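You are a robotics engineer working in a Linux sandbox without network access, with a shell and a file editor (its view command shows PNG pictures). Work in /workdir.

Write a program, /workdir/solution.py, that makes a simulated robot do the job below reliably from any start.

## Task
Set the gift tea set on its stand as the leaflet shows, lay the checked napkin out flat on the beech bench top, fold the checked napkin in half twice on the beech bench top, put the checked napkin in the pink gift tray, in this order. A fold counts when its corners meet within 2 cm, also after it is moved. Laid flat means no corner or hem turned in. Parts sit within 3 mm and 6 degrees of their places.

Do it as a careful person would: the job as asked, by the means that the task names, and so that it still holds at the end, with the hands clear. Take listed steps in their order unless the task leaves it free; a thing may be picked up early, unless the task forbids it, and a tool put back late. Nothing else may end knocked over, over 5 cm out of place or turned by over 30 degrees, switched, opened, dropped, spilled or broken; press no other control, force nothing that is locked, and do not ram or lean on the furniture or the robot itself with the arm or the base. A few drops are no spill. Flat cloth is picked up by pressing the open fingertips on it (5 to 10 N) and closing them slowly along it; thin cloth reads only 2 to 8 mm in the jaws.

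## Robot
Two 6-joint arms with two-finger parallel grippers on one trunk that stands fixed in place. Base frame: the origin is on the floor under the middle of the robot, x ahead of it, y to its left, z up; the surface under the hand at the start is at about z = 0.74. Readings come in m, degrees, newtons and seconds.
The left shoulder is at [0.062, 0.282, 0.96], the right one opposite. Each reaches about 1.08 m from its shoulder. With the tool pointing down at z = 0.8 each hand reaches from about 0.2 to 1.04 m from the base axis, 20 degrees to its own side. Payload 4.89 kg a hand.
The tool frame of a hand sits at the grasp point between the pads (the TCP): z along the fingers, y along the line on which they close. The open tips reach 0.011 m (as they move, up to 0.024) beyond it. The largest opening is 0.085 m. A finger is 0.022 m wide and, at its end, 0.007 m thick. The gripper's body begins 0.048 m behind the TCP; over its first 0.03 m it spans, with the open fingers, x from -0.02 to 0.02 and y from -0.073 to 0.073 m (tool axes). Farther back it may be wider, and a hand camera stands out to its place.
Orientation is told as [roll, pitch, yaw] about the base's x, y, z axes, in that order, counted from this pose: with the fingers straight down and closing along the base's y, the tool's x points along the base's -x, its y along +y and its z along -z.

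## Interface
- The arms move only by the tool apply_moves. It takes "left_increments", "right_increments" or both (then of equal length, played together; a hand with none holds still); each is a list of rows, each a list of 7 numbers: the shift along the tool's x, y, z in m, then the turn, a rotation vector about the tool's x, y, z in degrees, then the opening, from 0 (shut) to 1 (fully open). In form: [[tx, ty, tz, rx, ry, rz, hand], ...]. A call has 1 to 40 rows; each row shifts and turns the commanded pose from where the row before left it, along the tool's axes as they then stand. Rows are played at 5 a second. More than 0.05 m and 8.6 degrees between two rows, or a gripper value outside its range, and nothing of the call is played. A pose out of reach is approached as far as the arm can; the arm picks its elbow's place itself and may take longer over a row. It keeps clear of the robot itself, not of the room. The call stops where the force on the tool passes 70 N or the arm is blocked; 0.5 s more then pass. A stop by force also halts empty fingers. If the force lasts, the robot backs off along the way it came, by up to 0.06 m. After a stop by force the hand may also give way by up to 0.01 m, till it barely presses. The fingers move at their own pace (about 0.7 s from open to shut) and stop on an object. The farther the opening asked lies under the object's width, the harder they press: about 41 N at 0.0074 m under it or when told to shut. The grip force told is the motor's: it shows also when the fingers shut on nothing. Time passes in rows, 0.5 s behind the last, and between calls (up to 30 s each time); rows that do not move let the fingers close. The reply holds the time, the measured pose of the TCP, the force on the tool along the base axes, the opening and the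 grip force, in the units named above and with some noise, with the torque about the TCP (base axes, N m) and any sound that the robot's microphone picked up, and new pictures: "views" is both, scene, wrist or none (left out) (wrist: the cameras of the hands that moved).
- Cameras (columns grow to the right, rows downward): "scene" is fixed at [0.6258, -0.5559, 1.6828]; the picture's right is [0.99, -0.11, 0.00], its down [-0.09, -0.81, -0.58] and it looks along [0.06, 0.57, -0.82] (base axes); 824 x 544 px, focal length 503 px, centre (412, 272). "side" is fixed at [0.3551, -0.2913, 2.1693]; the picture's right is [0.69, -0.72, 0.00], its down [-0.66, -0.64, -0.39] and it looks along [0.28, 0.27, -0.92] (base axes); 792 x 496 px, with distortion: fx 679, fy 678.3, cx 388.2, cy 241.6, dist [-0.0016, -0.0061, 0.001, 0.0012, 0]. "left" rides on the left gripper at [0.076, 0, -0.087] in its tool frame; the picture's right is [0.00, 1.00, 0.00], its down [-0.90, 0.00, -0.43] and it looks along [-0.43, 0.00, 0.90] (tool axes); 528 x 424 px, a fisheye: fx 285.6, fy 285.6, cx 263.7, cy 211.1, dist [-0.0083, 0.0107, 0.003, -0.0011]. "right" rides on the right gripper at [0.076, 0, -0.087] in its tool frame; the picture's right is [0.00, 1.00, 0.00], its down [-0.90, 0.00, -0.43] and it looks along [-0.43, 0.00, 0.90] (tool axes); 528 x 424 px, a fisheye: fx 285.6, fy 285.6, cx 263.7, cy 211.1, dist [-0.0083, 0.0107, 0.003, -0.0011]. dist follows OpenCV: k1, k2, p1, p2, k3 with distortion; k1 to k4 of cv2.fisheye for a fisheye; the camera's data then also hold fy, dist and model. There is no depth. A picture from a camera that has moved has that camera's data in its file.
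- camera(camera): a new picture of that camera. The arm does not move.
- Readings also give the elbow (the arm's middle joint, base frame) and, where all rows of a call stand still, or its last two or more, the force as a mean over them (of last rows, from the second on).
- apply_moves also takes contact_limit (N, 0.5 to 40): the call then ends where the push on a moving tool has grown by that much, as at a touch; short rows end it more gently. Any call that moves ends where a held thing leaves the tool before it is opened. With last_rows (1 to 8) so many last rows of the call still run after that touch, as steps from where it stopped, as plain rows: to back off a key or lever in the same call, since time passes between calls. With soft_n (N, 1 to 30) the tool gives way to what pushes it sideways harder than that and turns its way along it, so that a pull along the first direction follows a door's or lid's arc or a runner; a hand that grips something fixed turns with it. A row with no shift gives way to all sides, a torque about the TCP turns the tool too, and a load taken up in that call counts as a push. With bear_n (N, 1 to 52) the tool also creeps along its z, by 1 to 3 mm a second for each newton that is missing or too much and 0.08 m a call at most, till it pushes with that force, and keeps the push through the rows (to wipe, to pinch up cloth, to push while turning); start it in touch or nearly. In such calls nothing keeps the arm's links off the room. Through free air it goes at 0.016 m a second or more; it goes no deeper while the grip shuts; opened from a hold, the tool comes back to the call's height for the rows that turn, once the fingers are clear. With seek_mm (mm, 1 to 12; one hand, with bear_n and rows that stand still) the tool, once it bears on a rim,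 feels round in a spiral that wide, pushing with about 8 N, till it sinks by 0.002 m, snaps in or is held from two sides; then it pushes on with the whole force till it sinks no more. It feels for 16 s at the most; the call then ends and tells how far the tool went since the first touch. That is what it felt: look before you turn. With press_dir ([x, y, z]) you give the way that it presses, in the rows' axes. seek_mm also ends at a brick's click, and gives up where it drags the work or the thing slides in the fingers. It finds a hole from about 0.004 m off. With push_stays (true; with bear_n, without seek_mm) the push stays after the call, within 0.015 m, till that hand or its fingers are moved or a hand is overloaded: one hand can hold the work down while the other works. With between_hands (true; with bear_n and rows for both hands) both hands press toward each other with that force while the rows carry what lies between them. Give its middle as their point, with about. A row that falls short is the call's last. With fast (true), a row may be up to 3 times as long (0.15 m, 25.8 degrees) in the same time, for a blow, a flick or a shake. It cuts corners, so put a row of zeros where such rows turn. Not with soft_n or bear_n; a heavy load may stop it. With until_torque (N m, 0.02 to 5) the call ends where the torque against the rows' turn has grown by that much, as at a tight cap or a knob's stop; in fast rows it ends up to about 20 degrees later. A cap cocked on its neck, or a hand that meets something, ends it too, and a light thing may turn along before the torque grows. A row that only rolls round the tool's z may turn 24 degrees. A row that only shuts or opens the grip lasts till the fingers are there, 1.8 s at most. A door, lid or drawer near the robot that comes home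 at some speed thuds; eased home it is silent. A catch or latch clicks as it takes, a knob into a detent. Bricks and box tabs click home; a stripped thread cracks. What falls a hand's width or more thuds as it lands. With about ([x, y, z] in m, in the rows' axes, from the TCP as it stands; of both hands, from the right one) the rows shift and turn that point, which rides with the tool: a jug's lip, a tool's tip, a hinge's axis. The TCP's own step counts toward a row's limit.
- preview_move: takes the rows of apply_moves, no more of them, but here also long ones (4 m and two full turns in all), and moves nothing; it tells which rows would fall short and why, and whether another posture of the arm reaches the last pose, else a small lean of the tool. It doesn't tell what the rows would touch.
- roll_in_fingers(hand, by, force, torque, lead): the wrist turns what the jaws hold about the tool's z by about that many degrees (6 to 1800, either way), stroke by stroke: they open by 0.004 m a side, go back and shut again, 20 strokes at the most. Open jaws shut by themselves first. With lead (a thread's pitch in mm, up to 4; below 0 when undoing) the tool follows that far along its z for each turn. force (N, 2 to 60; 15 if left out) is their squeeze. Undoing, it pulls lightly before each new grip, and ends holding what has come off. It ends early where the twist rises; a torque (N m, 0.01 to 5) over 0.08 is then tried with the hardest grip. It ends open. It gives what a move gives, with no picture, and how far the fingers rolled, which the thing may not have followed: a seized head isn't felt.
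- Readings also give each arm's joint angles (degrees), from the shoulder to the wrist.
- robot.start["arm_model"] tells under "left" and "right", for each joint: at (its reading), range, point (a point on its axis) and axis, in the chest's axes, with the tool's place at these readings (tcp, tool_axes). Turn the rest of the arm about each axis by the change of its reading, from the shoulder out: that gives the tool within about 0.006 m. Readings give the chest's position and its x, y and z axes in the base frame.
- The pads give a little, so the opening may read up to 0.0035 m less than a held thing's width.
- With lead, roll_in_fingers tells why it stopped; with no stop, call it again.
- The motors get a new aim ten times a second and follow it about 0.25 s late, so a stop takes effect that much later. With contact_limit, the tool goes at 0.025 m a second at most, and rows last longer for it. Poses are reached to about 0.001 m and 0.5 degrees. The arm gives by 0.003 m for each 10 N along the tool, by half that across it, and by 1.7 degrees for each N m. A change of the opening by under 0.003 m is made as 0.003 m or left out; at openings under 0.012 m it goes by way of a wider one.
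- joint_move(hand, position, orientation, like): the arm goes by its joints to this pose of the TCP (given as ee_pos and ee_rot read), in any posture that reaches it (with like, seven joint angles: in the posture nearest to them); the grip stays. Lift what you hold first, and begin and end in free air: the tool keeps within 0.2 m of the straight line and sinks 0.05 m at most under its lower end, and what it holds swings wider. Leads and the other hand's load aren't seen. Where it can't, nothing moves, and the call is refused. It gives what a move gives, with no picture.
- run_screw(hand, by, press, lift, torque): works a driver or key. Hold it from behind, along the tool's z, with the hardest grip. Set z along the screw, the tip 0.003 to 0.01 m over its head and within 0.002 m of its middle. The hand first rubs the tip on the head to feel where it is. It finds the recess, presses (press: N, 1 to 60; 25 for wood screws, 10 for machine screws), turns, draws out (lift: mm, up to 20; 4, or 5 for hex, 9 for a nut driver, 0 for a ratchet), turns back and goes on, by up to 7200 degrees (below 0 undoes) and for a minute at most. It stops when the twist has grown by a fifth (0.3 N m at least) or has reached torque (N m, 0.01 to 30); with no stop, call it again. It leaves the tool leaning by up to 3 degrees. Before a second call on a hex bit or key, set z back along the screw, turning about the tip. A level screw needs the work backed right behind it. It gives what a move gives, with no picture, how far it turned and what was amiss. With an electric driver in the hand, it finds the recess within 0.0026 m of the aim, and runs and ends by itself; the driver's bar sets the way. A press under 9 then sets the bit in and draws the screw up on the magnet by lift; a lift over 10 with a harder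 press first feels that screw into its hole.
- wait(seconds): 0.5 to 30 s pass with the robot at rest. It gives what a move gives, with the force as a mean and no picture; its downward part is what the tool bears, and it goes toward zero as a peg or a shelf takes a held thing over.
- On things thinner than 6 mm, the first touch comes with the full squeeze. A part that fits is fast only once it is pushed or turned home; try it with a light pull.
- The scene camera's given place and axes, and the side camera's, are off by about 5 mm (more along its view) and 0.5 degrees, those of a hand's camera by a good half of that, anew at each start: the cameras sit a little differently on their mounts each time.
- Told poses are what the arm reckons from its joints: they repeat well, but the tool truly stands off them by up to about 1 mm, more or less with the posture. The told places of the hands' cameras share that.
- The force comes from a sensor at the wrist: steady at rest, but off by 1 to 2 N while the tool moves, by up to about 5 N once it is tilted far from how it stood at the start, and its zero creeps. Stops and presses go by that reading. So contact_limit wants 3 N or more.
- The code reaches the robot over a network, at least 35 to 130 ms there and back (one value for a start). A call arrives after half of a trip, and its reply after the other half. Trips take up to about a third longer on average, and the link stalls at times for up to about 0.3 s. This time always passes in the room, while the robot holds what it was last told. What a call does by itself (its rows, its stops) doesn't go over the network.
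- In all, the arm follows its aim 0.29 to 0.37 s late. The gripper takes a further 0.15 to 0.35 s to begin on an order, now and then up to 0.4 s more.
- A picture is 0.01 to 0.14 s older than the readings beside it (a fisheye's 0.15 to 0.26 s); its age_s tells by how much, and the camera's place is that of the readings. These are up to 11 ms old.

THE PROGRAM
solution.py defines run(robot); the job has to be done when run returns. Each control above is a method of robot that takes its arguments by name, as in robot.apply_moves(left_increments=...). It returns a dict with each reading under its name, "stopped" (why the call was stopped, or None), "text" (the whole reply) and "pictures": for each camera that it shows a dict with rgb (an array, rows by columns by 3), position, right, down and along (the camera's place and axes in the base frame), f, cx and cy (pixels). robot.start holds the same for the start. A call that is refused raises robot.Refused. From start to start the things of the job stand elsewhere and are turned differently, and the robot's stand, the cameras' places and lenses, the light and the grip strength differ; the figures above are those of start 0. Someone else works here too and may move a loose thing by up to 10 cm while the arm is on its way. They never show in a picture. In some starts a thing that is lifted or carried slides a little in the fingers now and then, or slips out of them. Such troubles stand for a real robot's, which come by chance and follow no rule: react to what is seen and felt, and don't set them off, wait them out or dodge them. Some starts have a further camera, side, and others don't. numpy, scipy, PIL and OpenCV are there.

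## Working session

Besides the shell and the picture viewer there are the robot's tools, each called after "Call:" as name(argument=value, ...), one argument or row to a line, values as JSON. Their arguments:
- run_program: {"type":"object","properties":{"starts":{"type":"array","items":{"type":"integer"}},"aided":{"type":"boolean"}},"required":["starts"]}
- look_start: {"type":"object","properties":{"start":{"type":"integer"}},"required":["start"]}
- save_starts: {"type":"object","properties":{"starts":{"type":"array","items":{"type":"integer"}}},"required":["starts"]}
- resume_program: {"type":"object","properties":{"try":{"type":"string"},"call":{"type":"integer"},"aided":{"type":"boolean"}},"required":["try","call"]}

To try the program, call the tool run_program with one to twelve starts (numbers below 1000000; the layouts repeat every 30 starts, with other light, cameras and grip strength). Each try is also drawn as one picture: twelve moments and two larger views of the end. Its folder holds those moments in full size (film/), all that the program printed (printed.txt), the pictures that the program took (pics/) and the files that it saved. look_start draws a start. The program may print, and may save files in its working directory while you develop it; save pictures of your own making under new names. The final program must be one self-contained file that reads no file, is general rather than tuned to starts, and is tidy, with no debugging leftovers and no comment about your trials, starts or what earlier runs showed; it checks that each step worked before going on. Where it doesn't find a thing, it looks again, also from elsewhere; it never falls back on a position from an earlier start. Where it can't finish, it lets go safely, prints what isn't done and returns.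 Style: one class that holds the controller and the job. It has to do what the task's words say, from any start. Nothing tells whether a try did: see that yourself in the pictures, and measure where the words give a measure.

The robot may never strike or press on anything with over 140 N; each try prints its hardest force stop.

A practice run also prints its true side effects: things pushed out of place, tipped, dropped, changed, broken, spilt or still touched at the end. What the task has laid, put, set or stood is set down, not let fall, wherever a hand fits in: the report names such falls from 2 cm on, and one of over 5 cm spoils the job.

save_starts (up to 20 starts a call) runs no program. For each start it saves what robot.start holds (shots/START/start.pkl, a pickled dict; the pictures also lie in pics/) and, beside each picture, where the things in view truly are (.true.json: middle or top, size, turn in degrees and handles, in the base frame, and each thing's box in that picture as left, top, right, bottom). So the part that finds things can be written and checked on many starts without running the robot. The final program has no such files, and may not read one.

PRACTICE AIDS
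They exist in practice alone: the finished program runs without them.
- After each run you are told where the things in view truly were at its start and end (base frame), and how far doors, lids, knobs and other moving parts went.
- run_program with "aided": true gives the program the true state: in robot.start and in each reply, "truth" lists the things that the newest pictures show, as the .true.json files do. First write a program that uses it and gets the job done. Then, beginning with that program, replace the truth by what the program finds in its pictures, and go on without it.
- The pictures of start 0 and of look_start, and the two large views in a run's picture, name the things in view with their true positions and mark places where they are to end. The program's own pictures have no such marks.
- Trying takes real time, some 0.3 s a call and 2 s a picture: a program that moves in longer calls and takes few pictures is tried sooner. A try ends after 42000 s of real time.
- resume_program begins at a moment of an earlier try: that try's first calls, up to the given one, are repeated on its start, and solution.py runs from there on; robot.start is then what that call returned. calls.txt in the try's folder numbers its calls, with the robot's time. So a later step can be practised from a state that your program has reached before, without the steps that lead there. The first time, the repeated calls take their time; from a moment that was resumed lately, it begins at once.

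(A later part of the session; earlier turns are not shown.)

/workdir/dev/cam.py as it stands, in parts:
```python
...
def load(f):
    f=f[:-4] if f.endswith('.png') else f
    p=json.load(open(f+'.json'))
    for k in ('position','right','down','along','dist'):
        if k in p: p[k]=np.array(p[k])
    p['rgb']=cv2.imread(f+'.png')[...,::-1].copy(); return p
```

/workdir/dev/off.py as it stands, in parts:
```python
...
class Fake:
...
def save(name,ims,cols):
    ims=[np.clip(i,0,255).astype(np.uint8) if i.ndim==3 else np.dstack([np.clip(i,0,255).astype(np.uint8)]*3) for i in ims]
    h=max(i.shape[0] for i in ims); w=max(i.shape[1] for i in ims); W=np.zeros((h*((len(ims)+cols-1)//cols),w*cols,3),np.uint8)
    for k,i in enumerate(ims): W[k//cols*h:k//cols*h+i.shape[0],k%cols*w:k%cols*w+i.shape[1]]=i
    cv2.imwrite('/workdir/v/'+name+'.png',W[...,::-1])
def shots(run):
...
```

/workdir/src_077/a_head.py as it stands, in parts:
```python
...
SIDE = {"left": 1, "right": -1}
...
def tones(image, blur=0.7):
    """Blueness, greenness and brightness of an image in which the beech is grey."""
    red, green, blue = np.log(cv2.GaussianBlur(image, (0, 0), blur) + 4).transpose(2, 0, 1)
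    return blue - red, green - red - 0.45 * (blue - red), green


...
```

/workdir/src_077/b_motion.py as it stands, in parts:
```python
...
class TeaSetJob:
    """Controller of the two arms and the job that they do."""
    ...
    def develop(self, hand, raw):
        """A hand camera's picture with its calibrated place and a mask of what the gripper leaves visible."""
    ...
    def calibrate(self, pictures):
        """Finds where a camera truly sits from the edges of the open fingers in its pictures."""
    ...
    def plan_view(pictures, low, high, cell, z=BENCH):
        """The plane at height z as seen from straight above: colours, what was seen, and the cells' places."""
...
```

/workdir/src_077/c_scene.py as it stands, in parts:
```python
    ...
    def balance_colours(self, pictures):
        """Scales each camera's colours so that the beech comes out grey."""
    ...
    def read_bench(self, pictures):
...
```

```bash
cd /workdir && cat src/f_cloth.py | head -c 29000
```

```text
    # ------------------------------------------------------------------ seeing the napkin

    def outline(self, pictures, middle, half, cell):
        """The napkin round middle as seen from above: its border in steps of 1 mm, anticlockwise; or None."""
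        image, seen, places = self.plan_view(pictures, middle - half, middle + half, cell, BENCH + 0.002)
        on_bench = (places[..., 0] > self.front) & (places[..., 1] > self.right_edge)
        mask = self.cloth_mask(image, seen & on_bench, cell)
        if not mask.any():
            return None
        cells = cv2.findContours(mask.astype(np.uint8), cv2.RETR_EXTERNAL, cv2.CHAIN_APPROX_NONE)[0][0][:, 0, ::-1]
        border = gaussian_filter1d(places[cells[:, 0], cells[:, 1]], 0.0012 / cell, axis=0, mode="wrap")
        border = border if np.cross(border, np.roll(border, -1, 0))[:, 2].sum() > 0 else border[::-1]
        way = np.r_[0, np.cumsum(np.linalg.norm(np.diff(border, axis=0), axis=1))]
        border = np.column_stack([np.interp(np.arange(0, way[-1], 0.001), way, column) for column in border.T])
        seen[[0, -1]] = seen[:, [0, -1]] = False
        (xx, xy), (_, yy) = (np.gradient(slope) for slope in np.gradient(tones(image, 0.002 / cell)[0]))
        weave = (xx - yy + 2j * xy) ** 2 / (np.hypot(xx - yy, 2 * xy) + 1e-9)
        inner = grown(mask, -0.005 / cell)
        return {"border": border, "area": mask.sum() * cell ** 2, "middle": level(places[mask].mean(0), BENCH),
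                "cut": places[mask & grown(~seen & on_bench, 3)], "inner": places[inner], "weave": weave[inner],
                "hidden": places[~seen | ~on_bench][::3]}

    def see_napkin(self, hands=("right", "left"), distance=0.44, whole=True):
        """The napkin's outline, from further viewpoints until all of it is in the pictures."""
        pictures, target, view = [], self.napkin, None
        for attempt in range(4):
            if target is not None:
                picture = self.look(hands, target, distance if attempt == 0 else 0.34, tilts=(5, 18, 30, 42))
                pictures += [picture] if picture else []
                view = self.outline(pictures, self.napkin, 0.36, 0.00125)
            if view is None and whole:
                pictures = self.overview(0.04 * attempt)
                view = self.outline(pictures, np.array([0.65, 0.0, BENCH]), 0.6, 0.002)
            if view is not None:
                self.napkin = view["middle"]
                if len(view["cut"]) < 10 or not whole:
                    break
                target = level(view["cut"][len(view["cut"]) // 2] + self.napkin, 2 * BENCH) / 2
        if view is None:
            raise Trouble("the napkin was not found")
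        return view

    @staticmethod
    def line_through(points):
        middle = points.mean(0)
        direction = np.linalg.svd(points - middle, full_matrices=False)[2][0]
        return middle, direction * np.sign(direction @ (points[-1] - points[0]))

    @staticmethod
    def crossing(a, b):
        return a[0] + a[1] * np.cross(b[0] - a[0], b[1])[2] / np.cross(a[1], b[1])[2]

    @staticmethod
    def along_checks(view, point, direction):
        """1 if the checks round the point run along the direction, -1 if they run slantwise to it."""
        weave = view["weave"][np.linalg.norm(view["inner"] - point, axis=1) < 0.02]
        return (weave.sum() * (direction[0] - 1j * direction[1]) ** 4).real / (np.abs(weave).sum() + 1e-9)

    def corners(self, view):
        """Corners of the napkin that lie free: right angles of the border whose legs follow the checks."""
        border, found = view["border"], []
        for near, far in ((5, 26), (15, 42)):
            legs = [np.roll(border, -s * far, 0) - np.roll(border, -s * near, 0) for s in (1, -1)]
            opening = np.degrees(np.arctan2(np.cross(*legs)[:, 2], (legs[0] * legs[1]).sum(1)))
            crooked = 2 * (far - near) - 1000 * sum(np.linalg.norm(leg, axis=1) for leg in legs)
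            chord = np.linalg.norm(np.roll(border, near, 0) - np.roll(border, -near, 0), axis=1)
            cost = np.abs(opening - 90) / 20 + crooked / 1.5
            candidates = np.flatnonzero(cost < 1.3)
            for i in candidates[np.argsort(cost[candidates] + 0.3 * chord[candidates] / (0.001 * near))]:
                lines = [self.line_through(border[(i + s * np.arange(near, far)) % len(border)]) for s in (1, -1)]
                point, inward = self.crossing(*lines), unit(lines[0][1] + lines[1][1])
                if any(np.linalg.norm(point - corner["point"]) < 0.025 for corner in found):
                    continue
                aligned = -self.along_checks(view, point + 0.027 * inward, inward)
                around = border[(i + np.arange(-20, 21)) % len(border)]
                tip = around[(around @ inward).argmin()]
                hidden = len(view["hidden"]) and np.linalg.norm(view["hidden"] - tip, axis=1).min() < 0.012
                if aligned > 0.25 and not hidden:
                    found.append({"point": point, "tip": tip, "inward": inward, "hems": [line[1] for line in lines], "index": i,
                                  "quality": aligned - 0.3 * cost[i] - 20 * np.linalg.norm(point - tip)})
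        return sorted(found, key=lambda corner: -corner["quality"])

    def quadrangle(self, view):
        """The four-sided figure that the border follows: its corners, how much each lacks, and the deepest bay."""
        border = view["border"]
        middle, yaw, sides = rectangle(border)
        lines, stretches = [], []
        for k in range(4):
            out, along = heading(yaw + 90 * k), heading(yaw + 90 * k + 90)
            depth, offset = sides[k % 2] / 2 - (border - middle) @ out, (border - middle) @ along
            stretch = (np.abs(offset) < max(0.03, sides[1 - k % 2] / 2 - 0.035)) & (depth < min(sides) / 2)
            if stretch.sum() < 40 or min(sides) < 0.07:
                return None
            points = border[stretch][np.argsort(offset[stretch])]
            keep = np.ones(len(points), bool)
            for _ in range(3):
                line = self.line_through(points[keep])
                inside = (points - line[0]) @ np.cross(UP, line[1])
                keep = inside <= max(0.002, np.median(inside))
            lines.append(line)
            stretches.append(np.column_stack([points, inside]))
        points = np.array([self.crossing(a, b) for a, b in zip(lines, lines[1:] + lines[:1])])
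        lack, stretches = np.linalg.norm(border - points[:, None], axis=-1).min(1), np.vstack(stretches)
        apart = (np.linalg.norm(stretches[:, None, :3] - points, axis=-1) > 0.015 + 1.6 * lack).all(1)
        return {"points": points, "lack": lack, "bay": np.full(4, stretches[apart, 3].max(initial=0.0)),
                "sides": np.linalg.norm(np.roll(points, -1, 0) - points, axis=1)}

    def see_closely(self, points, targets):
        """The figure with about these corners, in their order, from close looks straight down at the targets."""
        pictures = [self.look(SIDE, target, 0.22, tilts=(0, 12, 25)) for target in targets]
        view = self.outline([picture for picture in pictures if picture], points.mean(0), 0.25, 0.0008)
        shape = view and len(view["cut"]) < 10 and self.quadrangle(view) or self.quadrangle(self.see_napkin())
        first = shape and np.linalg.norm(shape["points"] - points[0], axis=1).argmin()
        return shape and {key: np.roll(shape[key], -first, 0) for key in shape}

    def spots(self, view):
        """Where the napkin can be pinched: its corners, then other points at which the border sticks out."""
        border, spots = view["border"], self.corners(view)
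        ahead, behind = np.roll(border, -18, 0) - border, np.roll(border, 18, 0) - border
        sharpness = np.cross(ahead, behind)[:, 2] / 0.018 ** 2
        for i in np.argsort(-sharpness):
            if sharpness[i] > -0.1 and all(np.linalg.norm(border[i] - spot["tip"]) > 0.04 for spot in spots):
                spots.append({"point": border[i], "tip": border[i], "inward": unit(np.cross(UP, ahead[i] - behind[i])),
                              "hems": [unit(ahead[i]), unit(behind[i])], "index": i, "quality": 0.3 * sharpness[i] - 1})
        return spots

    def hem_pairs(self, view, spots):
        """Pairs of spots, anticlockwise, with the border's length between them; those most likely joined by a hem first."""
        border, pairs = view["border"], []
        hemlike = [self.along_checks(view, point, unit(ahead - behind))
                   for point, ahead, behind in zip(border[::10], np.roll(border, -6, 0)[::10], np.roll(border, 6, 0)[::10])]
        for a, b in itertools.permutations(spots, 2):
            steps = (b["index"] - a["index"]) % len(border)
            if 0.15 < np.linalg.norm(a["point"] - b["point"]) < 0.315 and steps < 400:
                passed = sum(25 < (spot["index"] - a["index"]) % len(border) < steps - 25 for spot in spots if spot["quality"] > -0.4)
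                rank = a["quality"] + b["quality"] - 0.009 * max(0, abs(steps - 290) - 10) - 0.3 * passed
                rank += 0.7 * np.take(hemlike, a["index"] // 10 + np.arange(2, steps // 10 - 1), mode="wrap").mean()
                pairs.append((rank, a, b, steps / 1000))
        return sorted(pairs, key=lambda pair: -pair[0])

    # ------------------------------------------------------------------ handling the napkin

    def pinch_poses(self, spot, axes):
        """Poses above the spot, with the fingers down astride the napkin's border, and with them shut."""
        half = GATHER / 2 + 0.003
        down = self.touching(level(spot["tip"] + (GATHER - half) * spot["inward"], BENCH + 0.004), axes, 2 * half / JAWS)
        return (down[0] + 0.08 * UP, axes), down, (down[0] + (half - 0.006) * spot["inward"], axes)

    def pinch_ways(self, hand, spot, leans=(0, 20, -20)):
        """Tool axes with which that hand can pinch there; to peel off a top layer, the outer finger stands lower."""
        sides = [s * np.cross(UP, spot["inward"]) for s in (1, -1)]
        ways = [turn(sides[1], 10 * self.peeling) @ tool(side, side, lean) for lean in leans for side in sides]
        return [axes for axes in ways if all(reach(hand, *pose) for pose in self.pinch_poses(spot, axes))
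                and self.clear({hand: self.pinch_poses(spot, axes)[1]}, 0.5)]

    def tip_offset(self, hand, spot, radius):
        """How far the napkin's tip lies from the spot, as that hand's camera sees it; None if not within the radius."""
        view = self.outline([self.shoot(hand)], spot["tip"], 0.07, 0.0007)
        offsets = view["border"] - spot["tip"] if view else np.ones((1, 3))
        offsets = offsets[np.linalg.norm(offsets, axis=1) < radius + 0.003]
        if len(offsets) < 10:
            return None
        offset = offsets[np.argmin(offsets @ spot["inward"] + 0.4 * np.abs(offsets @ np.cross(UP, spot["inward"])))]
        self.log('offset',hand,offset,spot['tip'])
        return level(offset) if np.linalg.norm(offset) < radius else None

    def pinch(self, grips, exact=False):
        """Pinches the napkin (hand -> spot, axes); the inner finger stays where it is set down.

        Unless the spots are exact, they are corrected by a look from close by."""
        self.travel({hand: self.pinch_poses(*grip)[0] for hand, grip in grips.items()}, 0.5, BENCH + 0.08)
        poses = {}
        for hand, (spot, axes) in grips.items():
            offset = self.tip_offset(hand, spot, 0.022)
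            if offset is None:
                raise Trouble("the napkin is not where it was seen")
            poses[hand] = self.pinch_poses({**spot, "tip": spot["tip"] + offset * (not exact)}, axes)
        self.move({hand: [self.to(opening=(GATHER + 0.006) / JAWS), self.to(down[0] + 0.02 * UP), self.to(*down, rows=2)]
                   for hand, (_, down, _) in poses.items()}, 0.03)
        self.gather({hand: shut[0] - down[0] for hand, (_, down, shut) in poses.items()}, 7)

    def gather(self, shifts, force):
        """Presses the open fingertips on the cloth, shuts them slowly as the hands shift, and lifts a little."""
        self.move({hand: [self.to(rows=4), self.to(self.pose(hand)[0] + shift, opening=0.12, rows=4), self.to(opening=0)]
                   for hand, shift in shifts.items()}, bear_n=force)
        self.move({hand: [self.to(self.pose(hand)[0] + 0.015 * UP, rows=2)] for hand in shifts})
        self.log('pinched',{h:self.width(h) for h in shifts})
        if not all(self.holding(hand) for hand in shifts):
            raise Trouble("a pinch came up empty")

    def fetch(self, view):
        """Pinches the napkin well inside its border, wherever it lies, and brings it to the free strip of the bench."""
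        points = view["inner"][::40]
        room = np.minimum(np.linalg.norm(points[:, None] - view["border"][::4], axis=-1).min(1),
                          np.abs(box_gap(points - UP / 2, self.tray, TRAY)))
        self.park(*SIDE)
        for point, hand, lean, bearing in itertools.product(points[np.argsort(0.1 * points[:, 0] - room)[:60:10]], ("right", "left"), (0, 20, 35), (180, 0)):
            above, down = (self.touching(level(point, BENCH + z), tool(heading(bearing), heading(180), lean), 0.5) for z in (0.05, 0.0))
            if self.carriable([{hand: above}, {hand: down}]) and self.clear({hand: down}, 0.5, tray=False) and self.route({hand: above}):
                self.log('fetch',point,lean,hand,bearing)
                self.travel({hand: above}, 0.5)
                self.go(hand, self.to(*down), step=0.004, contact_limit=3)
                self.gather({hand: np.zeros(3)}, 5)
                self.go(hand, self.to(level(self.pose(hand)[0] - [0.1, 0, 0], BENCH + 0.2)), step=0.03)
                return self.put_down()
        raise Trouble("the napkin is out of reach")

    def follow(self, stations, step=0.03):
        self.move({hand: [self.to(*station[hand]) for station in stations] for hand in stations[0]}, step)

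    @staticmethod
    def release(station, back=0.045):
        """Stations by which leaning hands lift the upper finger off the cloth and draw the lower one out from under it."""
        return [{hand: (p + 0.015 * np.sign(axes[2, 1]) * axes[:, 1] - out * unit(level(axes[:, 2])) + up * UP, axes)
                 for hand, (p, axes) in station.items()} for out, up in ((0, 0), (back, 0.003), (back, 0.045))]

    def let_go(self, station, retreat, back=0.045):
        """Opens the hands that stand at the station, and withdraws them to the retreat."""
        opened, out, raised = self.release(station, back)
        self.move({hand: [self.to(level(station[hand][0], opened[hand][0][2]), opening=0.1), self.to(*opened[hand], 0.35, 2),
                          self.to(rows=3), self.to(*out[hand], rows=4), self.to(*raised[hand], rows=2), self.to(*retreat[hand])]
                   for hand in station})

    def put_down(self):
        """Brings whatever cloth the hands still hold back onto the bench and lets go of it there."""
        holders = [hand for hand in SIDE if self.holding(hand)]
        with contextlib.suppress(Trouble):
            if holders and max(self.pose(hand)[0][2] for hand in holders) > BENCH + 0.07:
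                if len(holders) == 1:
                    self.go(OTHER[holders[0]], self.to(opening=0.4), self.to(rows=3))
                    self.park(OTHER[holders[0]])
                self.napkin = np.array([self.front + 0.2, self.lane, BENCH])
                places = {hand: self.napkin + [0.1, 0.1 * SIDE[hand] * (len(holders) - 1), 0.035] for hand in holders}
                self.move({hand: [self.to(level(places[hand], BENCH + 0.22), tool(self.pose(hand)[1][:, 0])),
                                  self.to(places[hand])] for hand in holders}, 0.03)
        for hand in SIDE:
            with contextlib.suppress(Trouble):
                if self.opening[hand] < 0.3 or self.pose(hand)[0][2] < BENCH + 0.06:
                    self.go(hand, self.to(self.pose(hand)[0] + 0.01 * UP), self.to(opening=max(0.4, self.opening[hand])),
                            self.to(rows=3), self.to(self.pose(hand)[0] + 0.06 * UP, rows=3))

    def spread_stations(self, sides, gap, style):
        """Stations of both hands as they hang the napkin before the bench's edge and draw it onto the top."""
        hang_bearing, hang_lean, diagonal, lean, beyond = style

        def station(x, z, share):
            poses = {}
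            for hand, side in sides.items():
                s, roll = SIDE[hand], diagonal * share
                axes = tool(side * heading(s * (90 + roll)), heading(s * (hang_bearing + share * (diagonal - hang_bearing))),
                            hang_lean + share * (lean - hang_lean))
                poses[hand] = self.touching(np.array([self.front + x + share * beyond, self.lane + s * gap / 2, BENCH + z]), axes)
            return poses

        return [station(*step) for step in ((0.12, 0.31, 0), (-0.05, 0.31, 0), (-0.05, 0.2, 0), (0.03, 0.17, 0), (0.14, 0.1, 0.3),
                                            (0.24, 0.035, 0.75), (0.305, 0.008, 1), (0.325, 0.005, 1))]

    def plan_spread(self, grips, hems):
        """How to spread the napkin from these pinches, with the hems that lead from each to the other; or None."""
        sides = {hand: -np.sign(grips[hand][1][:, 0] @ hems[hand]) for hand in SIDE}
        poses = {hand: self.pinch_poses(*grip)[2] for hand, grip in grips.items()}
        tips = {hand: p + TIP * axes[:, 2] for hand, (p, axes) in poses.items()}
        across, middle = level(tips["left"] - tips["right"]), (tips["left"] + tips["right"]) / 2
        gap = min(np.linalg.norm(across), 0.22)
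        middle = np.array([np.clip(middle[0], self.front + 0.12, self.front + 0.3), self.lane - 0.02, BENCH + 0.22])
        rise = [{hand: (p + 0.04 * UP, axes) for hand, (p, axes) in poses.items()}, {}]
        for hand, side in sides.items():
            out = SIDE[hand] * unit(across)
            rise[1][hand] = self.touching(middle + out * gap / 2, tool(side * out, out, 20))
        if not self.free(poses) or not self.carriable(rise):
            return None
        ends, hangs = ((45, 45), (30, 42), (45, 32), (15, 35), (60, 35)), ((90, 30), (45, 35), (10, 30))
        for end, beyond, hang in itertools.product(ends, (self.beyond, 0), hangs):
            stations = self.spread_stations(sides, 0.25, (*hang, *end, beyond))
            way = rise[1:] + stations + self.release(stations[-1]) + stations[4:5]
            if all(map(self.clear, way[-5:-1])) and self.carriable(way) and self.rehearse(rise[:1] + way):
                return sides, rise, (*hang, *end, beyond), gap
        return None

    def spread(self, sides, rise, style, gap):
        """With the napkin in both hands: pulls it straight between them and lays it out."""
        self.follow(rise + self.spread_stations(sides, gap, style)[:1], 0.04)
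        pulls = []
        for gap in (gap, *np.arange(gap + 0.01, 0.272, 0.008)):
            self.follow(self.spread_stations(sides, gap, style)[:1])
            self.move({hand: [self.to(rows=4)] for hand in SIDE})
            pulls.append((self.force("right") - self.force("left"))[1] / 2)
            if pulls[-1] - np.median(pulls) > 1.0:
                break
        self.log('gap',gap,np.array(pulls),style,sides)
        stations = self.spread_stations(sides, gap - 0.004, style)
        self.follow(stations[1:3], 0.035)
        self.follow(stations[3:], 0.025)
        self.let_go(stations[-1], stations[4])
        self.napkin = np.array([self.front + 0.2, self.lane, BENCH])

    def spread_by_pair(self, pairs, crosswise):
        """Spreads the napkin from the ends of a hem that lies straight. False if there is none in reach.

        A hem that lies across the bench is preferred if crosswise, else one that runs away from the robot."""
        choices = []
        for rank, a, b, length in pairs:
            if np.linalg.norm(a["point"] - b["point"]) > max(0.88 * length, 0.22) and rank > pairs[0][0] - 0.9:
                for ends in (((a, 0), (b, 1)), ((b, 1), (a, 0))):
                    across = unit(ends[0][0]["point"] - ends[1][0]["point"])[1]
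                    bonus = 0.15 * (ends[0][0] is a) + (0.2 if crosswise else -0.8) * abs(across) + 0.1 * across
                    choices += [(rank + bonus, dict(zip(SIDE, ends)))] * int(across > -0.4)
        for rank, ends in sorted(choices, key=lambda choice: -choice[0])[:10]:
            for both in itertools.product(*(self.pinch_ways(hand, ends[hand][0]) for hand in SIDE)):
                grips = {hand: (ends[hand][0], axes) for hand, axes in zip(SIDE, both)}
                plan = self.plan_spread(grips, {hand: spot["hems"][leg] for hand, (spot, leg) in ends.items()})
                if plan:
                    self.log('pair',rank,[(c['tip'],round(c['quality'],2)) for c,_ in ends.values()])
                    self.pinch(grips)
                    self.spread(*plan)
                    return True
        return False

    def draw_out(self, leads, view):
        """The right hand draws the napkin along the bench by one of these corners (spot, hem) and keeps hold of it."""
        self.park("left")
        for (spot, hem), x, bearing in itertools.product(leads, (0.17, 0.24), (90, 60, 120)):
            goal = np.array([self.front + x, max(self.lane - 0.15, self.right_edge + 0.12), BENCH])
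            twist = Rotation.from_rotvec(swing(hem, heading(bearing))).as_matrix()
            moved = {**spot, "tip": goal, "inward": twist @ spot["inward"]}
            taut = np.linalg.norm(view["border"] - goal, axis=1).max() > 0.31
            path = [(0.12, 0.06)] if taut else [(0.27, 0.25), (0.27, 0.38), (0.2, 0.24), (0.09, 0.09)]
            for axes in self.pinch_ways("right", spot):
                above, _, shut = self.pinch_poses(spot, axes)
                end = tool(twist @ axes[:, 0])
                stations = [(shut[0] + 0.05 * UP, axes), *(self.touching(goal + [0, y, z], end) for y, z in path),
                            (self.pinch_poses(moved, end)[2][0] + 0.012 * UP, end)]
                stations = [{"right": pose} for pose in stations]
                if self.carriable(stations) and self.route({"right": above}, BENCH + 0.08):
                    self.log('draw',spot['tip'],spot['quality'],taut,bearing)
                    self.pinch({"right": (spot, axes)})
                    self.follow(stations, 0.03)
                    self.napkin = goal + [0, 0.17, 0]
                    return (moved, end), twist @ hem
        raise Trouble("the napkin is out of reach")

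    def spread_by_second(self, grip, hem):
        """With one corner in the right hand: the left takes the corner that trails behind it, and both spread the napkin."""
        held, choices = grip[0]["tip"] + GATHER * grip[0]["inward"], []
        for spot in self.spots(self.see_napkin(["left"], 0.38, whole=False)):
            chord = level(held - spot["point"])
            leg = min(spot["hems"], key=lambda leg: angle(leg, chord))
            if 0.17 < np.linalg.norm(chord) < 0.31:
                choices.append((spot["quality"] - 10 * abs(np.linalg.norm(chord) - 0.27) - angle(leg, chord) / 60, spot, leg))
        for _, spot, leg in sorted(choices, key=lambda choice: -choice[0])[:4]:
            for axes in self.pinch_ways("left", spot):
                plan = self.plan_spread({"left": (spot, axes), "right": grip}, {"left": leg, "right": hem})
                if plan and self.route({"left": self.pinch_poses(spot, axes)[0]}, BENCH + 0.08):
                    self.log('second',_,spot['tip'],spot['quality'])
                    self.pinch({"left": (spot, axes)})
                    self.spread(*plan)
                    return
        raise Trouble("no second corner is in reach")

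    def settle(self, spot, stroke, bend, layers=1):
        """Strokes a curled corner outward with the open fingers, presses it down and bends its crease back with half a pinch."""
        corner, inward, opening, ways = spot["tip"], spot["inward"], 0.034 / JAWS, []
        for hand, side, lean in itertools.product(SIDE, (1, -1), (0, 20, -20)):
            axes = tool(side * np.cross(UP, inward), np.cross(UP, inward), lean)
            poses = [self.touching(level(corner + (0.027 + d) * inward, BENCH + z), axes, opening)
                     for d, z in ((stroke, 0.04), (stroke, 0.0015 + 0.0035 * layers), (0, 0.0035 + 0.0015 * layers))]
            if all(reach(hand, *pose) for pose in poses) and self.clear({hand: poses[2]}, opening):
                ways.append((self.effort(hand, poses[0]) + 5 * abs(lean), hand, poses))
        if not ways:
            raise Trouble("a corner of the napkin is out of reach")
        _, hand, poses = min(ways, key=lambda way: way[0])
        self.travel({hand: poses[0]}, opening, BENCH + 0.05)
        self.go(hand, self.to(*poses[1], rows=3), self.to(*poses[2]), step=0.008)
        self.go(hand, self.to(rows=5), self.to(self.pose(hand)[0] + bend / 2 * inward, opening=opening - bend / JAWS, rows=2),
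                self.to(rows=3), bear_n=7)
        self.go(hand, self.to(self.pose(hand)[0] + 0.04 * UP, rows=4))

    def settle_corners(self, shape, which, layers):
        for i in which:
            self.settle(self.corner_of(shape["points"], i), 0.02 + 2 * min(shape["lack"][i], 0.04), 0.011, layers)

    @staticmethod
    def corner_of(points, i):
        return {"tip": points[i], "inward": unit(unit(points[i - 1] - points[i]) + unit(points[(i + 1) % 4] - points[i]))}

    def flatten(self, shape, slack):
        """Strokes the corners of the spread napkin out. Returns them once none is turned in; None if one stays so."""
        far = shape["points"][:, 0] > shape["points"][:, 0].mean()
        curled = far | (shape["lack"] > 0.014)
        for stroke in range(4):
            self.settle_corners(shape, np.flatnonzero(curled), 1)
            worst, shape = shape["lack"].max(), self.see_closely(shape["points"], shape["points"])
            if not self.spread_out(shape, slack + 0.003):
                break
            curled = shape["lack"] > np.where(far, 0.0145, 0.0115) + slack / 2 - 0.001 * (stroke == 0)
            self.log('close',shape['points'],shape['lack'],shape['sides']); self.nap('close')
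            if not curled.any():
                return shape["points"]
            if stroke and shape["lack"].max() > max(0.018, worst - 0.003):
                break
        return None

    @staticmethod
    def spread_out(shape, slack):
        """Whether this figure is that of the whole napkin, give or take its corners."""
        return (shape and shape["bay"].max() < 0.008 + slack and np.abs(shape["sides"] - NAPKIN).max() < 0.011 + slack
                and shape["lack"].max() < 0.042)

    def open_up(self, view, stalled):
        """Spreads the napkin once, from the likeliest ends of a hem; the longer it has stayed the same, the more freely."""
        spots, crumpled = self.spots(view), view["area"] < 0.06
        self.peeling = crumpled and stalled % 2 == 1
        pairs = self.hem_pairs(view, spots)
        likely = [pair for pair in pairs if not crumpled or pair[0] > 0.1 + 0.5 * stalled]
        if not self.spread_by_pair(likely, crumpled or stalled % 2 == 0):
            leads = [min((a, a["hems"][0]), (b, b["hems"][1]), key=lambda lead: lead[0]["tip"][1]) for rank, a, b, _ in pairs[:3] if rank > -0.3]
            leads += [(spot, hem) for spot in spots for hem in spot["hems"]]
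            self.spread_by_second(*self.draw_out(leads[stalled % 4:], view))

    def lay_out(self):
        """Gets the napkin to lie flat, and returns its four corners."""
        stalled, troubles, area = 0, 0, 0.0
        for attempt in range(40):
            if troubles > 8 or self.reading["time_s"] > TIME_LIMIT:
                break
            try:
                view, slack, self.peeling = self.see_napkin(), min(0.0006 * attempt, 0.008), False
                shape = self.quadrangle(view)
                self.log('area',round(view['area']/0.09,3),shape and (shape['lack'],round(shape['bay'][0],4),shape['sides']))
                if self.spread_out(shape, slack):
                    points = self.flatten(shape, slack)
                    if points is not None:
                        return points
                    view = self.see_napkin()
                if troubles % 4 == 3 or box_gap(view["middle"], self.tray, TRAY) < 0.02:
                    self.fetch(view)
                    area = 0.0
                else:
                    stalled, area = stalled + 1 if abs(view["area"] - area) < 0.12 * area else 0, view["area"]
                    self.open_up(view, stalled)
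                troubles = 0
            except (Trouble, ValueError) as trouble:
                self.log('TROUBLE',repr(trouble))
                troubles += 1
                self.put_down()
        raise TimeoutError("the napkin could not be laid flat")

    def make_room(self):
        """Choos
```

```bash
cd /workdir && cat src/f_cloth.py | tail -c +29001; cat mk.sh; cat dev/off.py; cat dev/ed.py
```

```text
es the strip of bench for the napkin, farther back on a near bench, and slides the empty tray out of it."""
        ends = [place[0][1] - np.abs(turn(UP, place[1])[1, :2]) @ size[:2] for place, size in ((self.stand, STAND), (self.board, BOARD))]
        self.lane, self.beyond = min(ends[0] - 0.235, ends[1] - 0.22, 0.0), np.clip(0.435 - self.front, 0, 0.05)
        self.park("left")
        view, corner = self.see_napkin(), np.array([self.front + self.beyond + 0.565, self.right_edge + 0.135, BENCH])
        if box_gap(view["middle"], self.tray, TRAY) < 0:
            self.slide_tray((corner - [0.2, 0, 0], 0.0), np.zeros((0, 3)))
            self.fetch(self.see_napkin())
            view = self.see_napkin()
        border = view["border"][::10]
        self.slide_tray((corner, 0.0), border[box_gap(border, self.tray, TRAY) > 0])
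cat src/[a-y]_*.py dev/log.py dev/$1.py > solution.py
python3 dev/state.py $2 $3 >> solution.py
python3 -m py_compile solution.py
import pickle,sys,glob,json
src=''.join(open(f).read() for f in sorted(glob.glob('/workdir/src/[a-y]_*.py')))
exec(compile(src,'all','exec'))
class Fake:
    def __init__(s,start): s.start=start
def job(i): return TeaSetJob(Fake(pickle.load(open(f'/workdir/shots/{i}/start.pkl','rb'))))
def save(name,ims,cols):
    ims=[np.clip(i,0,255).astype(np.uint8) if i.ndim==3 else np.dstack([np.clip(i,0,255).astype(np.uint8)]*3) for i in ims]
    h=max(i.shape[0] for i in ims); w=max(i.shape[1] for i in ims); W=np.zeros((h*((len(ims)+cols-1)//cols),w*cols,3),np.uint8)
    for k,i in enumerate(ims): W[k//cols*h:k//cols*h+i.shape[0],k%cols*w:k%cols*w+i.shape[1]]=i
    cv2.imwrite('/workdir/v/'+name+'.png',W[...,::-1])
def shots(run):
    S=pickle.load(open(f'/workdir/runs/{run}/shots.pkl','rb')); j=TeaSetJob(Fake(S[0]['reading'])); out=[]
    for s in S:
        j.reading=s['reading']; j.mount[s['hand']]=s['mount'] if not isinstance(s['mount'],tuple) else j.mount[s['hand']]; j.balance[s['hand']]=s.get('balance',np.ones(3,np.float32)); raw={**s['raw'],'rgb':cv2.imdecode(s['raw']['rgb'],1)}
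        p=j.develop(s['hand'],raw); p.update(tag=s['tag'],truth=s['truth'],by=s.get('by'),reading=s['reading']); p['told']=np.array(raw['position']); out.append(p)
        if len(out)==4 and isinstance(s['mount'],tuple):
            for h in SIDE:
                if [q for q in out if q['hand']==h]: j.calibrate([q for q in out if q['hand']==h])
    return j,out
R21=['021_start%d'%i for i in (0,3,4,7,8,11,19,24,25,22)]
def target(p,D=0.165): t,A=p['tool']; return t+A@(CAMERA+D*np.array([-0.259,0,0.966]))
def crop(p,c,r=50,s=2):
    u,v=project(p,np.array(c,float)); return cv2.resize(cv2.getRectSubPix(p['rgb'],(2*r,2*r),(float(u),float(v))),None,fx=s,fy=s,interpolation=cv2.INTER_CUBIC)
def sub(f,a,b,n=1):
    f='/workdir/src/'+f; s=open(f).read(); assert s.count(a)==n,(f,a,s.count(a)); open(f,'w').write(s.replace(a,b))
A,M,B,C,D,E,F,G,H='a_head.py a_model.py b_motion.py c_scene.py d_tea.py e_tray.py f_cloth.py g_fold.py h_job.py'.split()
```

```bash
cd /workdir && ls runs | grep -E "^07[0-9]" | tr '\n' ' '; ls runs/077_start109; ls dev; cat dev/log.py; cat dev/m7.py
```

```text
070_start4 071_start4 072_start4 073_start32 073_start36 073_start37 073_start38 073_start39 073_start42 073_start44 073_start46 073_start52 073_start53 073_start57 073_start58 074_start61 074_start63 074_start64 074_start70 074_start71 074_start77 074_start78 074_start79 074_start80 074_start85 074_start86 074_start89 075_start60 075_start62 075_start65 075_start66 075_start67 075_start68 075_start69 075_start72 075_start73 075_start74 075_start75 075_start76 076_start60 077_start100 077_start102 077_start109 077_start110 077_start111 077_start117 077_start90 077_start92 077_start95 077_start96 077_start97 077_start99 078_start100 079_start100 calls.txt
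film
film.png
log.txt
pics
printed.txt
shots.pkl
solution.py
states.pkl
L30.pkl
base.py
base2.py
cam.py
e1.py
e10.py
e11.py
e2.py
e3.py
e4.py
e5.py
e6.py
e7.py
e8.py
e9.py
ed.py
f_cloth_arcfold.txt
f_cloth_ridge.txt
fk.py
g_fold_ridge.txt
g_fold_strip.txt
g_fold_wipe.txt
intray.pkl
kin.py
ll.py
log.py
m1.py
m10.py
m11.py
m12.py
m13.py
m14.py
m2.py
m3.py
m4.py
m5.py
m6.py
m7.py
m8.py
m9.py
nl.sh
off.py
rl.sh
rm.py
rm.sh
sim.py
state.py
strip.py
t_100.py
t_70.py
t_79.py
t_after.py
t_aim.py
t_bias.py
t_c.py
t_cal.py
t_camoff.py
t_close.py
t_col.py
t_cor.py
t_cor2.py
t_dry.py
t_edge.py
t_edge2.py
t_edge3.py
t_ex.py
t_f1.py
t_f2.py
t_f65.py
t_fetch.py
t_fing.py
t_first.py
t_fit0.py
t_fit1.py
t_flow.py
t_fold.py
t_fold2.py
t_fold3.py
t_fold4.py
t_folded.py
t_home.py
t_id.py
t_intray.py
t_last.py
t_leaf.py
t_lies.py
t_lo.py
t_load.py
t_mask.py
t_mid.py
t_noplan.py
t_pair.py
t_pair0.py
t_parts.py
t_peek.py
t_pink.py
t_plan.py
t_plan2.py
t_plan3.py
t_plan4.py
t_plan5.py
t_plan6.py
t_plan7.py
t_rand.py
t_raw.py
t_reg.py
t_rel.py
t_restand.py
t_ridge.py
t_s.py
t_sc.py
t_scene.py
t_seat.py
t_second.py
t_self.py
t_self2.py
t_seq.py
t_shape.py
t_short.py
t_split.py
t_stall.py
t_stand.py
t_stock.py
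t_stock2.py
t_stock30.py
t_survey.py
t_tab.py
t_thr.py
t_tips.py
t_top.py
t_twist.py
t_views.py
t_w.py
t_wall.py
t_way.py
t_why.py
t_x4.py
t_yaw.py
t_z.py
tl.sh
tools.py
v.sh
x1.py
x1v.sh
x2.py
x3.py
x4.py
x5.py
x6.py
xl.sh
xv.sh
xx.py


import pickle, time, traceback, base64, sys
class Proxy:
    def __init__(s,robot,job): s.r=robot; s.j=job; s.n=0; s.start=robot.start; s.Refused=robot.Refused; s.states={}
    def __getattr__(s,name):
        f=getattr(s.r,name)
        def call(**k):
            s.states[s.n]=pickle.dumps({a:v for a,v in s.j.__dict__.items() if a not in('robot','reading','shots','truth','seen_truth','lines')})
            r=f(**k); s.n+=1; return r
        return call
class Dev(TeaSetJob):
    def __init__(self, robot):
        super().__init__(Proxy(robot,self)); self.shots=[]; self.tag=''; self.truth={}; self.note(robot.start); self.lines=open('log.txt','w')
        if STATE:
            n,st=pickle.loads(base64.b64decode(STATE)); self.__dict__.update(st); self.robot.n=n
            if 'left_ee_pos' not in self.reading: self.reading=robot.wait(seconds=0.5); self.robot.n+=1
            self.opening={h:float(min(1,self.width(h)/JAWS)) if self.width(h)>0.004 else 0.0 for h in SIDE}
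    def note(self,r):
        T={}
        for t in r.get('truth') or []: T.setdefault(t['name'],[]).append(t)
        for k,v in T.items():
            if k!='gift teacup' or len(v)>=len(self.truth.get(k,[])): self.truth[k]=v
        self.seen_truth=T
    def log(self,*a):
        with np.printoptions(precision=4,suppress=True,legacy='1.25'): print(self.reading['time_s'],'#%d'%self.robot.n,' '.join(str(x) for x in a).replace('array','').replace('\n',''),file=self.lines,flush=True)
    def shoot(self,hand):
        r=self.robot.camera(camera=hand); self.note(r); raw=dict(r['pictures'][hand])
        self.shots.append(dict(hand=hand,raw={**raw,'rgb':cv2.imencode('.png',raw['rgb'])[1]},tag=self.tag,truth=self.seen_truth,mount=self.mount[hand],balance=self.balance[hand],call=self.robot.n,reading={k:v for k,v in self.reading.items() if k not in('pictures','truth','text','arm_model')}))
        f=sys._getframe(1); names=[]
        while f and len(names)<4: names.append(f.f_code.co_name); f=f.f_back
        self.shots[-1]['by']=names
        nap=self.seen_truth.get('checked napkin')
        self.log('shot',len(self.shots)-1,hand,'/'.join(names[:3]),([[round(1000*o[0]),round(1000*o[1]),round(1000*o[2]-740)] for o in nap[0]['own_corners']],nap[0]['lies_open']) if nap and self.tag=='cloth' else '')
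        return self.develop(hand,raw)
    def told(self,kind,pose):
        c=pose[0]+pose[1]@{'pot':[0.0041,0,0.0235],'lid':[0,0,0.013],'cup':[0.0017,0,0.0115]}[kind]
        out='at %s tilt %.1f yaw %.1f'%((1000*c).round(1),angle(pose[1][:,2],UP),bearing_of(pose[1][:,0]))
        T=self.seen_truth.get({'pot':'gift teapot','lid':'coiled teapot lid','cup':'gift teacup'}[kind])
        if T:
            t=min(T,key=lambda t:np.linalg.norm(t['centre']-c)); out+=' ERR %s true tilt %d yaw %d'%((1000*(c-t['centre'])).round(1),t['tilt'],t['yaw'])
        return out
    def nap(self,label):
        self.note(self.robot.camera(camera='scene')); nap=self.seen_truth.get('checked napkin')
        if nap:
            C=np.array(nap[0]['own_corners']); D=sorted(round(1000*np.linalg.norm(a-b)) for a,b in itertools.combinations(C,2))
            self.log('NAP',label,[[round(1000*o[0]),round(1000*o[1]),round(1000*o[2]-740)] for o in C],D,nap[0]['lies_open'])
            if getattr(self,'frame',None):
                o,u,v=self.frame; o=C.mean(0) if label in('pinched','drawn','loaded','end') else o
                self.log('REL',label,' '.join('%d,%d,%d'%(1000*(c-o)@u,1000*(c-o)@v,1000*c[2]-740) for c in C),'max',max([d for d in D if d<100] or [0]),'top',round(1000*nap[0]['top_z']-740))
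    def finish(self):
        self.robot.states[self.robot.n]=pickle.dumps({a:v for a,v in self.__dict__.items() if a not in('robot','reading','shots','truth','seen_truth','lines')})
        pickle.dump(self.shots,open('shots.pkl','wb')); pickle.dump(self.robot.states,open('states.pkl','wb'))
def run(robot):
    j=Dev(robot)
    try: main(j)
    except Exception as e: print(repr(e)[:200]); j.log(traceback.format_exc())
    j.finish()
def main(j):
    if not STATE: return j.run()
    j.tag='cloth'; j.leniency=0; j.length=getattr(j,'length',None) or 0.1485
    for s in globals().get('VARIANT',{}).get('steps',['pack_napkin','return_tray']): getattr(j,s)()
    j.nap('end')
```

```bash
cd /workdir && cat > dev/t_edge9.py <<'EOF'
exec(open('/workdir/dev/off.py').read())
j,P=shots(sys.argv[1])
P=P[:4]
j.balance_colours(P)
image, seen, places = j.plan_view(P, (0.2, -0.7), (1.1, 0.8), 0.003)
blue,green,_=tones(image)
save('e',[image*seen[...,None],np.clip(blue*300+60,0,255)*seen],1)
print(j.read_bench(P),j.front,j.right_edge)
EOF
OMP_NUM_THREADS=1 python3 dev/t_edge9.py 077_start109
```

```text
True 0.2870000000000001 -0.26499999999999957
```

View /workdir/v/e.png

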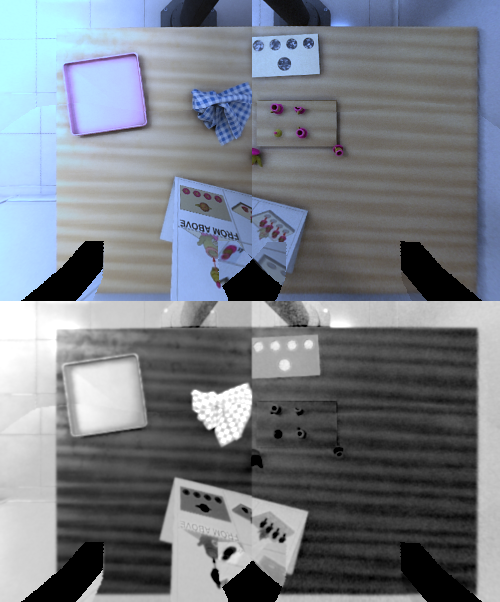

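```bash
cd /workdir && cat dev/t_edge3.py; cat dev/t_survey.py; ls runs | grep -E "^0(5|6|7)" | wc -l; df -h . | tail -1
```

```text
exec(open('/workdir/dev/off.py').read())
D=pickle.load(open('v/surveys.pkl','rb')); j=job(0); ims=[]
for run in ('045_start5','043_start5','042_start11','042_start25','044_start23','044_start26','043_start1','044_start18'):
    P,T=D[run]
    for p in P: p['rgb']=p['rgb'].astype(np.float32)
    im,seen,pl=j.plan_view(P,(0.15,-0.7),(0.9,0.8),0.004); b,g,br=tones(im)
    ims+=[im[::-1,::-1]*170/np.median(im[seen]),np.clip(128+b*300,0,255)[::-1,::-1]]
save('sc',ims,4)
exec(open('dev/off.py').read())
for r in sys.argv[1:] or R21:
    j,P=shots(r); S=P[:4]; T={}
    for p in P[::-1]: T.update(p['truth'])
    j.balance_colours(S); ok=j.read_bench(S); b=T['beech bench top'][0]['top']
    e=lambda pl,n,m: (np.round((pl[0][:2]-T[n][0]['centre'][:2])*1000).tolist(),round((pl[1]-T[n][0]['yaw']+m/2)%m-m/2)) if pl else None
    print(r[4:],ok,round((j.front-b[0]+0.39)*1000),round((j.right_edge-b[1]+0.625)*1000),'board',e(j.board,'board of tea things',180),np.round(j.scores,2))
127
/dev/vda        252G  9.4G   72G  12% /
```

```bash
cd /workdir && cat > dev/t_edge10.py <<'EOF'
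exec(open('/workdir/dev/off.py').read())
import os
D={}
for r in sorted(os.listdir('runs')):
    if r<'042' or not os.path.exists(f'runs/{r}/shots.pkl'): continue
    try:
        S=pickle.load(open(f'runs/{r}/shots.pkl','rb'))
    except Exception as e: continue
    if len(S)<4 or 'survey' not in (S[0].get('by') or []): continue
    S=S[:4]; j=TeaSetJob(Fake(S[0]['reading'])); P=[]; T={}
    for s in S:
        j.reading=s['reading']; P.append(j.develop(s['hand'],{**s['raw'],'rgb':cv2.imdecode(s['raw']['rgb'],1)})); T.update(s['truth'])
    if 'beech bench top' not in T: continue
    j.balance_colours(P)
    for h in SIDE: j.calibrate([q for q in P if q['hand']==h])
    for p in P: p['rgb']=p['rgb'].astype(np.float16)
    D[r]=(P,T); print(r,end=' ',flush=True)
pickle.dump(D,open('v/surveys2.pkl','wb'))
EOF
time OMP_NUM_THREADS=1 python3 dev/t_edge10.py
```

```text
042_start0 042_start11 042_start15 042_start19 042_start20 042_start24 042_start25 042_start3 042_start7 042_start8 043_start1 043_start10 043_start12 043_start13 043_start14 043_start16 043_start2 043_start5 043_start6 043_start9 044_start17 044_start18 044_start21 044_start22 044_start23 044_start26 044_start27 044_start28 044_start29 045_start0 045_start12 045_start13 045_start16 045_start19 045_start2 045_start22 045_start24 045_start28 045_start5 045_start7 045_start9 046_start0 046_start12 046_start13 046_start16 046_start19 046_start2 046_start22 046_start24 046_start28 046_start5 046_start7 046_start9 052_start1 052_start10 052_start11 052_start14 052_start16 052_start17 052_start18 052_start20 052_start3 052_start4 052_start6 052_start8 053_start15 053_start19 053_start21 053_start23 053_start25 053_start26 053_start27 053_start29 053_start6 053_start9 061_start12 061_start13 061_start15 061_start21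 061_start22 061_start24 061_start28 061_start5 067_start0 067_start12 067_start13 067_start15 067_start21 067_start22 067_start24 067_start28 067_start5 067_start7 067_start8 068_start1 068_start11 068_start14 068_start16 068_start19 068_start20 068_start25 068_start3 068_start4 068_start9 073_start32 073_start36 073_start37 073_start38 073_start39 073_start42 073_start44 073_start46 073_start52 073_start53 073_start57 073_start58 074_start61 074_start63 074_start64 074_start70 074_start71 074_start77 074_start78 074_start79 074_start80 074_start85 074_start86 074_start89 075_start60 075_start62 075_start65 075_start66 075_start67 075_start68 075_start69 075_start72 075_start73 075_start74 075_start75 075_start76 077_start100 077_start102 077_start109 077_start110 077_start111 077_start117 077_start90 077_start92 077_start95 077_start96 077_start97 077_start99 
real	1m6.975s
user	1m0.336s
sys	0m2.925s
```

```bash
cd /workdir && grep -E "REL|folded|TROUBLE|offset|plan|depth|turning|in tray" runs/077_start110/log.txt | grep -v "plan \(cup\|pot\|lid\)" | cut -c1-200 | tail -50
```

```text
982.8 #450 shot 117 right tip_offset/aim_fold/fold_first ([[463, 38, 1], [488, -240, 10], [531, -221, 71], [515, 32, 72]], 0.48)
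982.8 #450 offset right [0.0076 0.0084 0.    ] [ 0.4769 -0.2423  0.742 ]
982.8 #451 shot 118 left tip_offset/aim_fold/fold_first ([[463, 38, 1], [488, -240, 10], [531, -221, 71], [515, 32, 72]], 0.48)
982.8 #451 offset left [ 0.0017 -0.0051  0.    ] [0.4644 0.0441 0.742 ]
995.4 #459 shot 119 right look/see_napkin/see_folded ([[463, 39, 1], [487, -239, 10], [475, -222, 13], [476, 34, 12]], 0.5)
995.4 #459 folded (([0.2987, 0.1491, 0.2977, 0.1463]), ([0.0011, 0.0043, 0.0156, 0.0167]), ([0.0022, 0.0022, 0.0022, 0.0022]))
1025.6 #471 shot 120 left look/see_napkin/see_folded ([[465, 40, 1], [488, -241, 8], [473, -231, 9], [467, 43, 9]], 0.5)
1033.0 #474 shot 121 right look/see_closely/see_folded ([[465, 40, 1], [488, -241, 8], [473, -231, 9], [467, 43, 9]], 0.5)
1036.3 #476 shot 122 right look/see_closely/see_folded ([[465, 40, 1], [488, -241, 8], [473, -231, 9], [467, 43, 9]], 0.5)
1036.3 #476 folded (([0.301 , 0.149 , 0.2979, 0.1506]), ([0.0024, 0.0049, 0.0124, 0.0161]), ([0.0035, 0.0035, 0.0035, 0.0035]))
1039.4 #478 shot 123 right look/see_napkin/see_folded ([[465, 40, 1], [488, -241, 8], [473, -231, 9], [467, 43, 9]], 0.5)
1039.4 #478 folded (([0.2979, 0.1487, 0.3013, 0.1492]), ([0.0005, 0.0041, 0.0141, 0.0153]), ([0.0035, 0.0035, 0.0035, 0.0035]))
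1039.4 #478 depth -0.24801921615326 0.29942427878800487 [-0.0275  0.9996  0.    ]
1039.4 #479 REL before -16,7,1 -297,25,8 -287,10,9 -13,9,9 max 18 top 15
1056.2 #485 shot 124 right look/see_napkin/see_folded ([[467, -223, 1], [486, -508, 4], [470, -497, 9], [470, -221, 10]], 0.5)
1059.2 #487 shot 125 right look/see_closely/see_folded ([[467, -223, 1], [486, -508, 4], [470, -497, 9], [470, -221, 10]], 0.5)
1062.2 #489 shot 126 right look/see_closely/see_folded ([[467, -223, 1], [486, -508, 4], [470, -497, 9], [470, -221, 10]], 0.5)
1062.2 #489 folded (([0.2686, 0.1491, 0.2626, 0.1504]), ([0.0015, 0.004 , 0.0121, 0.0005]), ([0.0028, 0.0028, 0.0028, 0.0028]))
1062.2 #489 depth 0.018516993551374206 0.29942427878800487 [-0.0232  0.9997 -0.    ]
1062.2 #490 REL before -11,7,1 -296,15,4 -285,0,9 -9,10,10 max 20 top 15
1062.2 #491 turning -72 50 1
1079.4 #496 REL arc -12,7,1 -3,21,11 -4,36,8 -11,9,12 max 31 top 26
1082.8 #498 REL released2 -12,7,1 -4,20,4 -1,36,7 -11,8,11 max 31 top 18
1086.0 #500 shot 127 right look/see_napkin/see_folded ([[467, -224, 1], [480, -216, 4], [495, -213, 7], [468, -223, 11]], 0.25)
1086.0 #500 folded (([0.147 , 0.1435, 0.1507, 0.151 ]), ([0.0026, 0.0006, 0.0144, 0.0065]), ([0.0017, 0.0017, 0.0017, 0.0017]))
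1095.5 #505 REL smoothed -12,7,1 -2,17,4 0,35,4 -10,9,13 max 30 top 18
1098.6 #507 shot 128 right look/see_napkin/see_folded ([[467, -224, 1], [477, -214, 4], [494, -212, 4], [469, -222, 13]], 0.25)
1098.6 #507 folded (([0.1484, 0.1436, 0.1502, 0.1518]), ([0.0027, 0.0007, 0.0131, 0.0065]), ([0.0012, 0.0012, 0.0012, 0.0012]))
1100.5 #509 shot 129 right look/see_napkin/see_folded ([[467, -224, 1], [477, -214, 4], [494, -212, 4], [469, -222, 13]], 0.25)
1100.5 #509 folded (([0.1481, 0.1441, 0.1505, 0.151 ]), ([0.0029, 0.0011, 0.0138, 0.0061]), ([0.0013, 0.0013, 0.0013, 0.0013]))
1100.5 #509 depth -0.13335942737951725 0.14925280057506882 [-0.0185  0.9998  0.    ]
1100.5 #510 REL slid -17,5,1 -7,15,4 -5,31,4 -15,7,13 max 30 top 18
1116.5 #516 shot 130 right look/see_napkin/see_folded ([[372, -377, 1], [383, -368, 5], [399, -365, 4], [375, -375, 13]], 0.25)
1116.5 #516 folded (([0.11  , 0.1428, 0.1135, 0.1506]), ([0.0016, 0.0009, 0.0118, 0.0012]), ([0.0009, 0.0009, 0.0009, 0.0009]))
1116.5 #516 depth 0.02201534160507948 0.14925280057506882 [0.0119 0.9999 0.    ]
1116.5 #517 REL slid -15,2,1 -6,13,5 -2,29,4 -13,5,13 max 30 top 18
1149.2 #530 shot 133 right look/see_napkin/see_folded ([[372, -377, 1], [383, -368, 5], [399, -365, 4], [375, -375, 13]], 0.25)
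1149.2 #530 folded (([0.1095, 0.1444, 0.1135, 0.1505]), ([0.0005, 0.0018, 0.0122, 0.0012]), ([0.0012, 0.0012, 0.0012, 0.0012]))
1149.2 #530 depth 0.022347045844216595 0.14925280057506882 [0.0121 0.9999 0.    ]
1149.2 #531 REL slid -15,2,1 -6,12,5 -2,28,4 -13,5,13 max 30 top 18
1149.2 #532 turning -72 43 1
1167.3 #537 REL arc 81,1,16 76,8,8 69,29,8 76,0,5 max 32 top 33
1171.0 #539 REL loaded 4,-8,17 0,-1,8 -6,19,7 0,-10,5 max 31 top 21
1174.0 #541 shot 134 right look/see_napkin/see_folded ([[374, -281, 17], [381, -285, 8], [401, -293, 7], [372, -285, 5]], 0.25)
1174.0 #541 folded (([0.1447, 0.1464, 0.1511, 0.1419]), ([0.0007, 0.0019, 0.0062, 0.0094]), ([0.0012, 0.0012, 0.0012, 0.0012]))
1176.2 #543 in tray [[ 0.0773 -0.0698  0.002 ] [ 0.0849  0.0747  0.002 ] [-0.0614  0.0815  0.002 ] [-0.0646 -0.0696  0.002 ]]
1199.5 #556 shot 138 right look/see_napkin/see_folded ([[500, -377, 17], [507, -382, 8], [529, -389, 7], [498, -382, 5]], 0.25)
1199.5 #556 folded (([0.1444, 0.147 , 0.1512, 0.1419]), ([0.0006, 0.0018, 0.0061, 0.0095]), ([0.0012, 0.0012, 0.0012, 0.0012]))
1201.8 #558 in tray [[ 0.0777 -0.0682  0.002 ] [ 0.0837  0.0761  0.002 ] [-0.0632  0.0815  0.002 ] [-0.0643 -0.0696  0.002 ]]
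1201.8 #559 REL end 5,-8,17 0,-1,8 -5,20,7 0,-10,5 max 33 top 21
```

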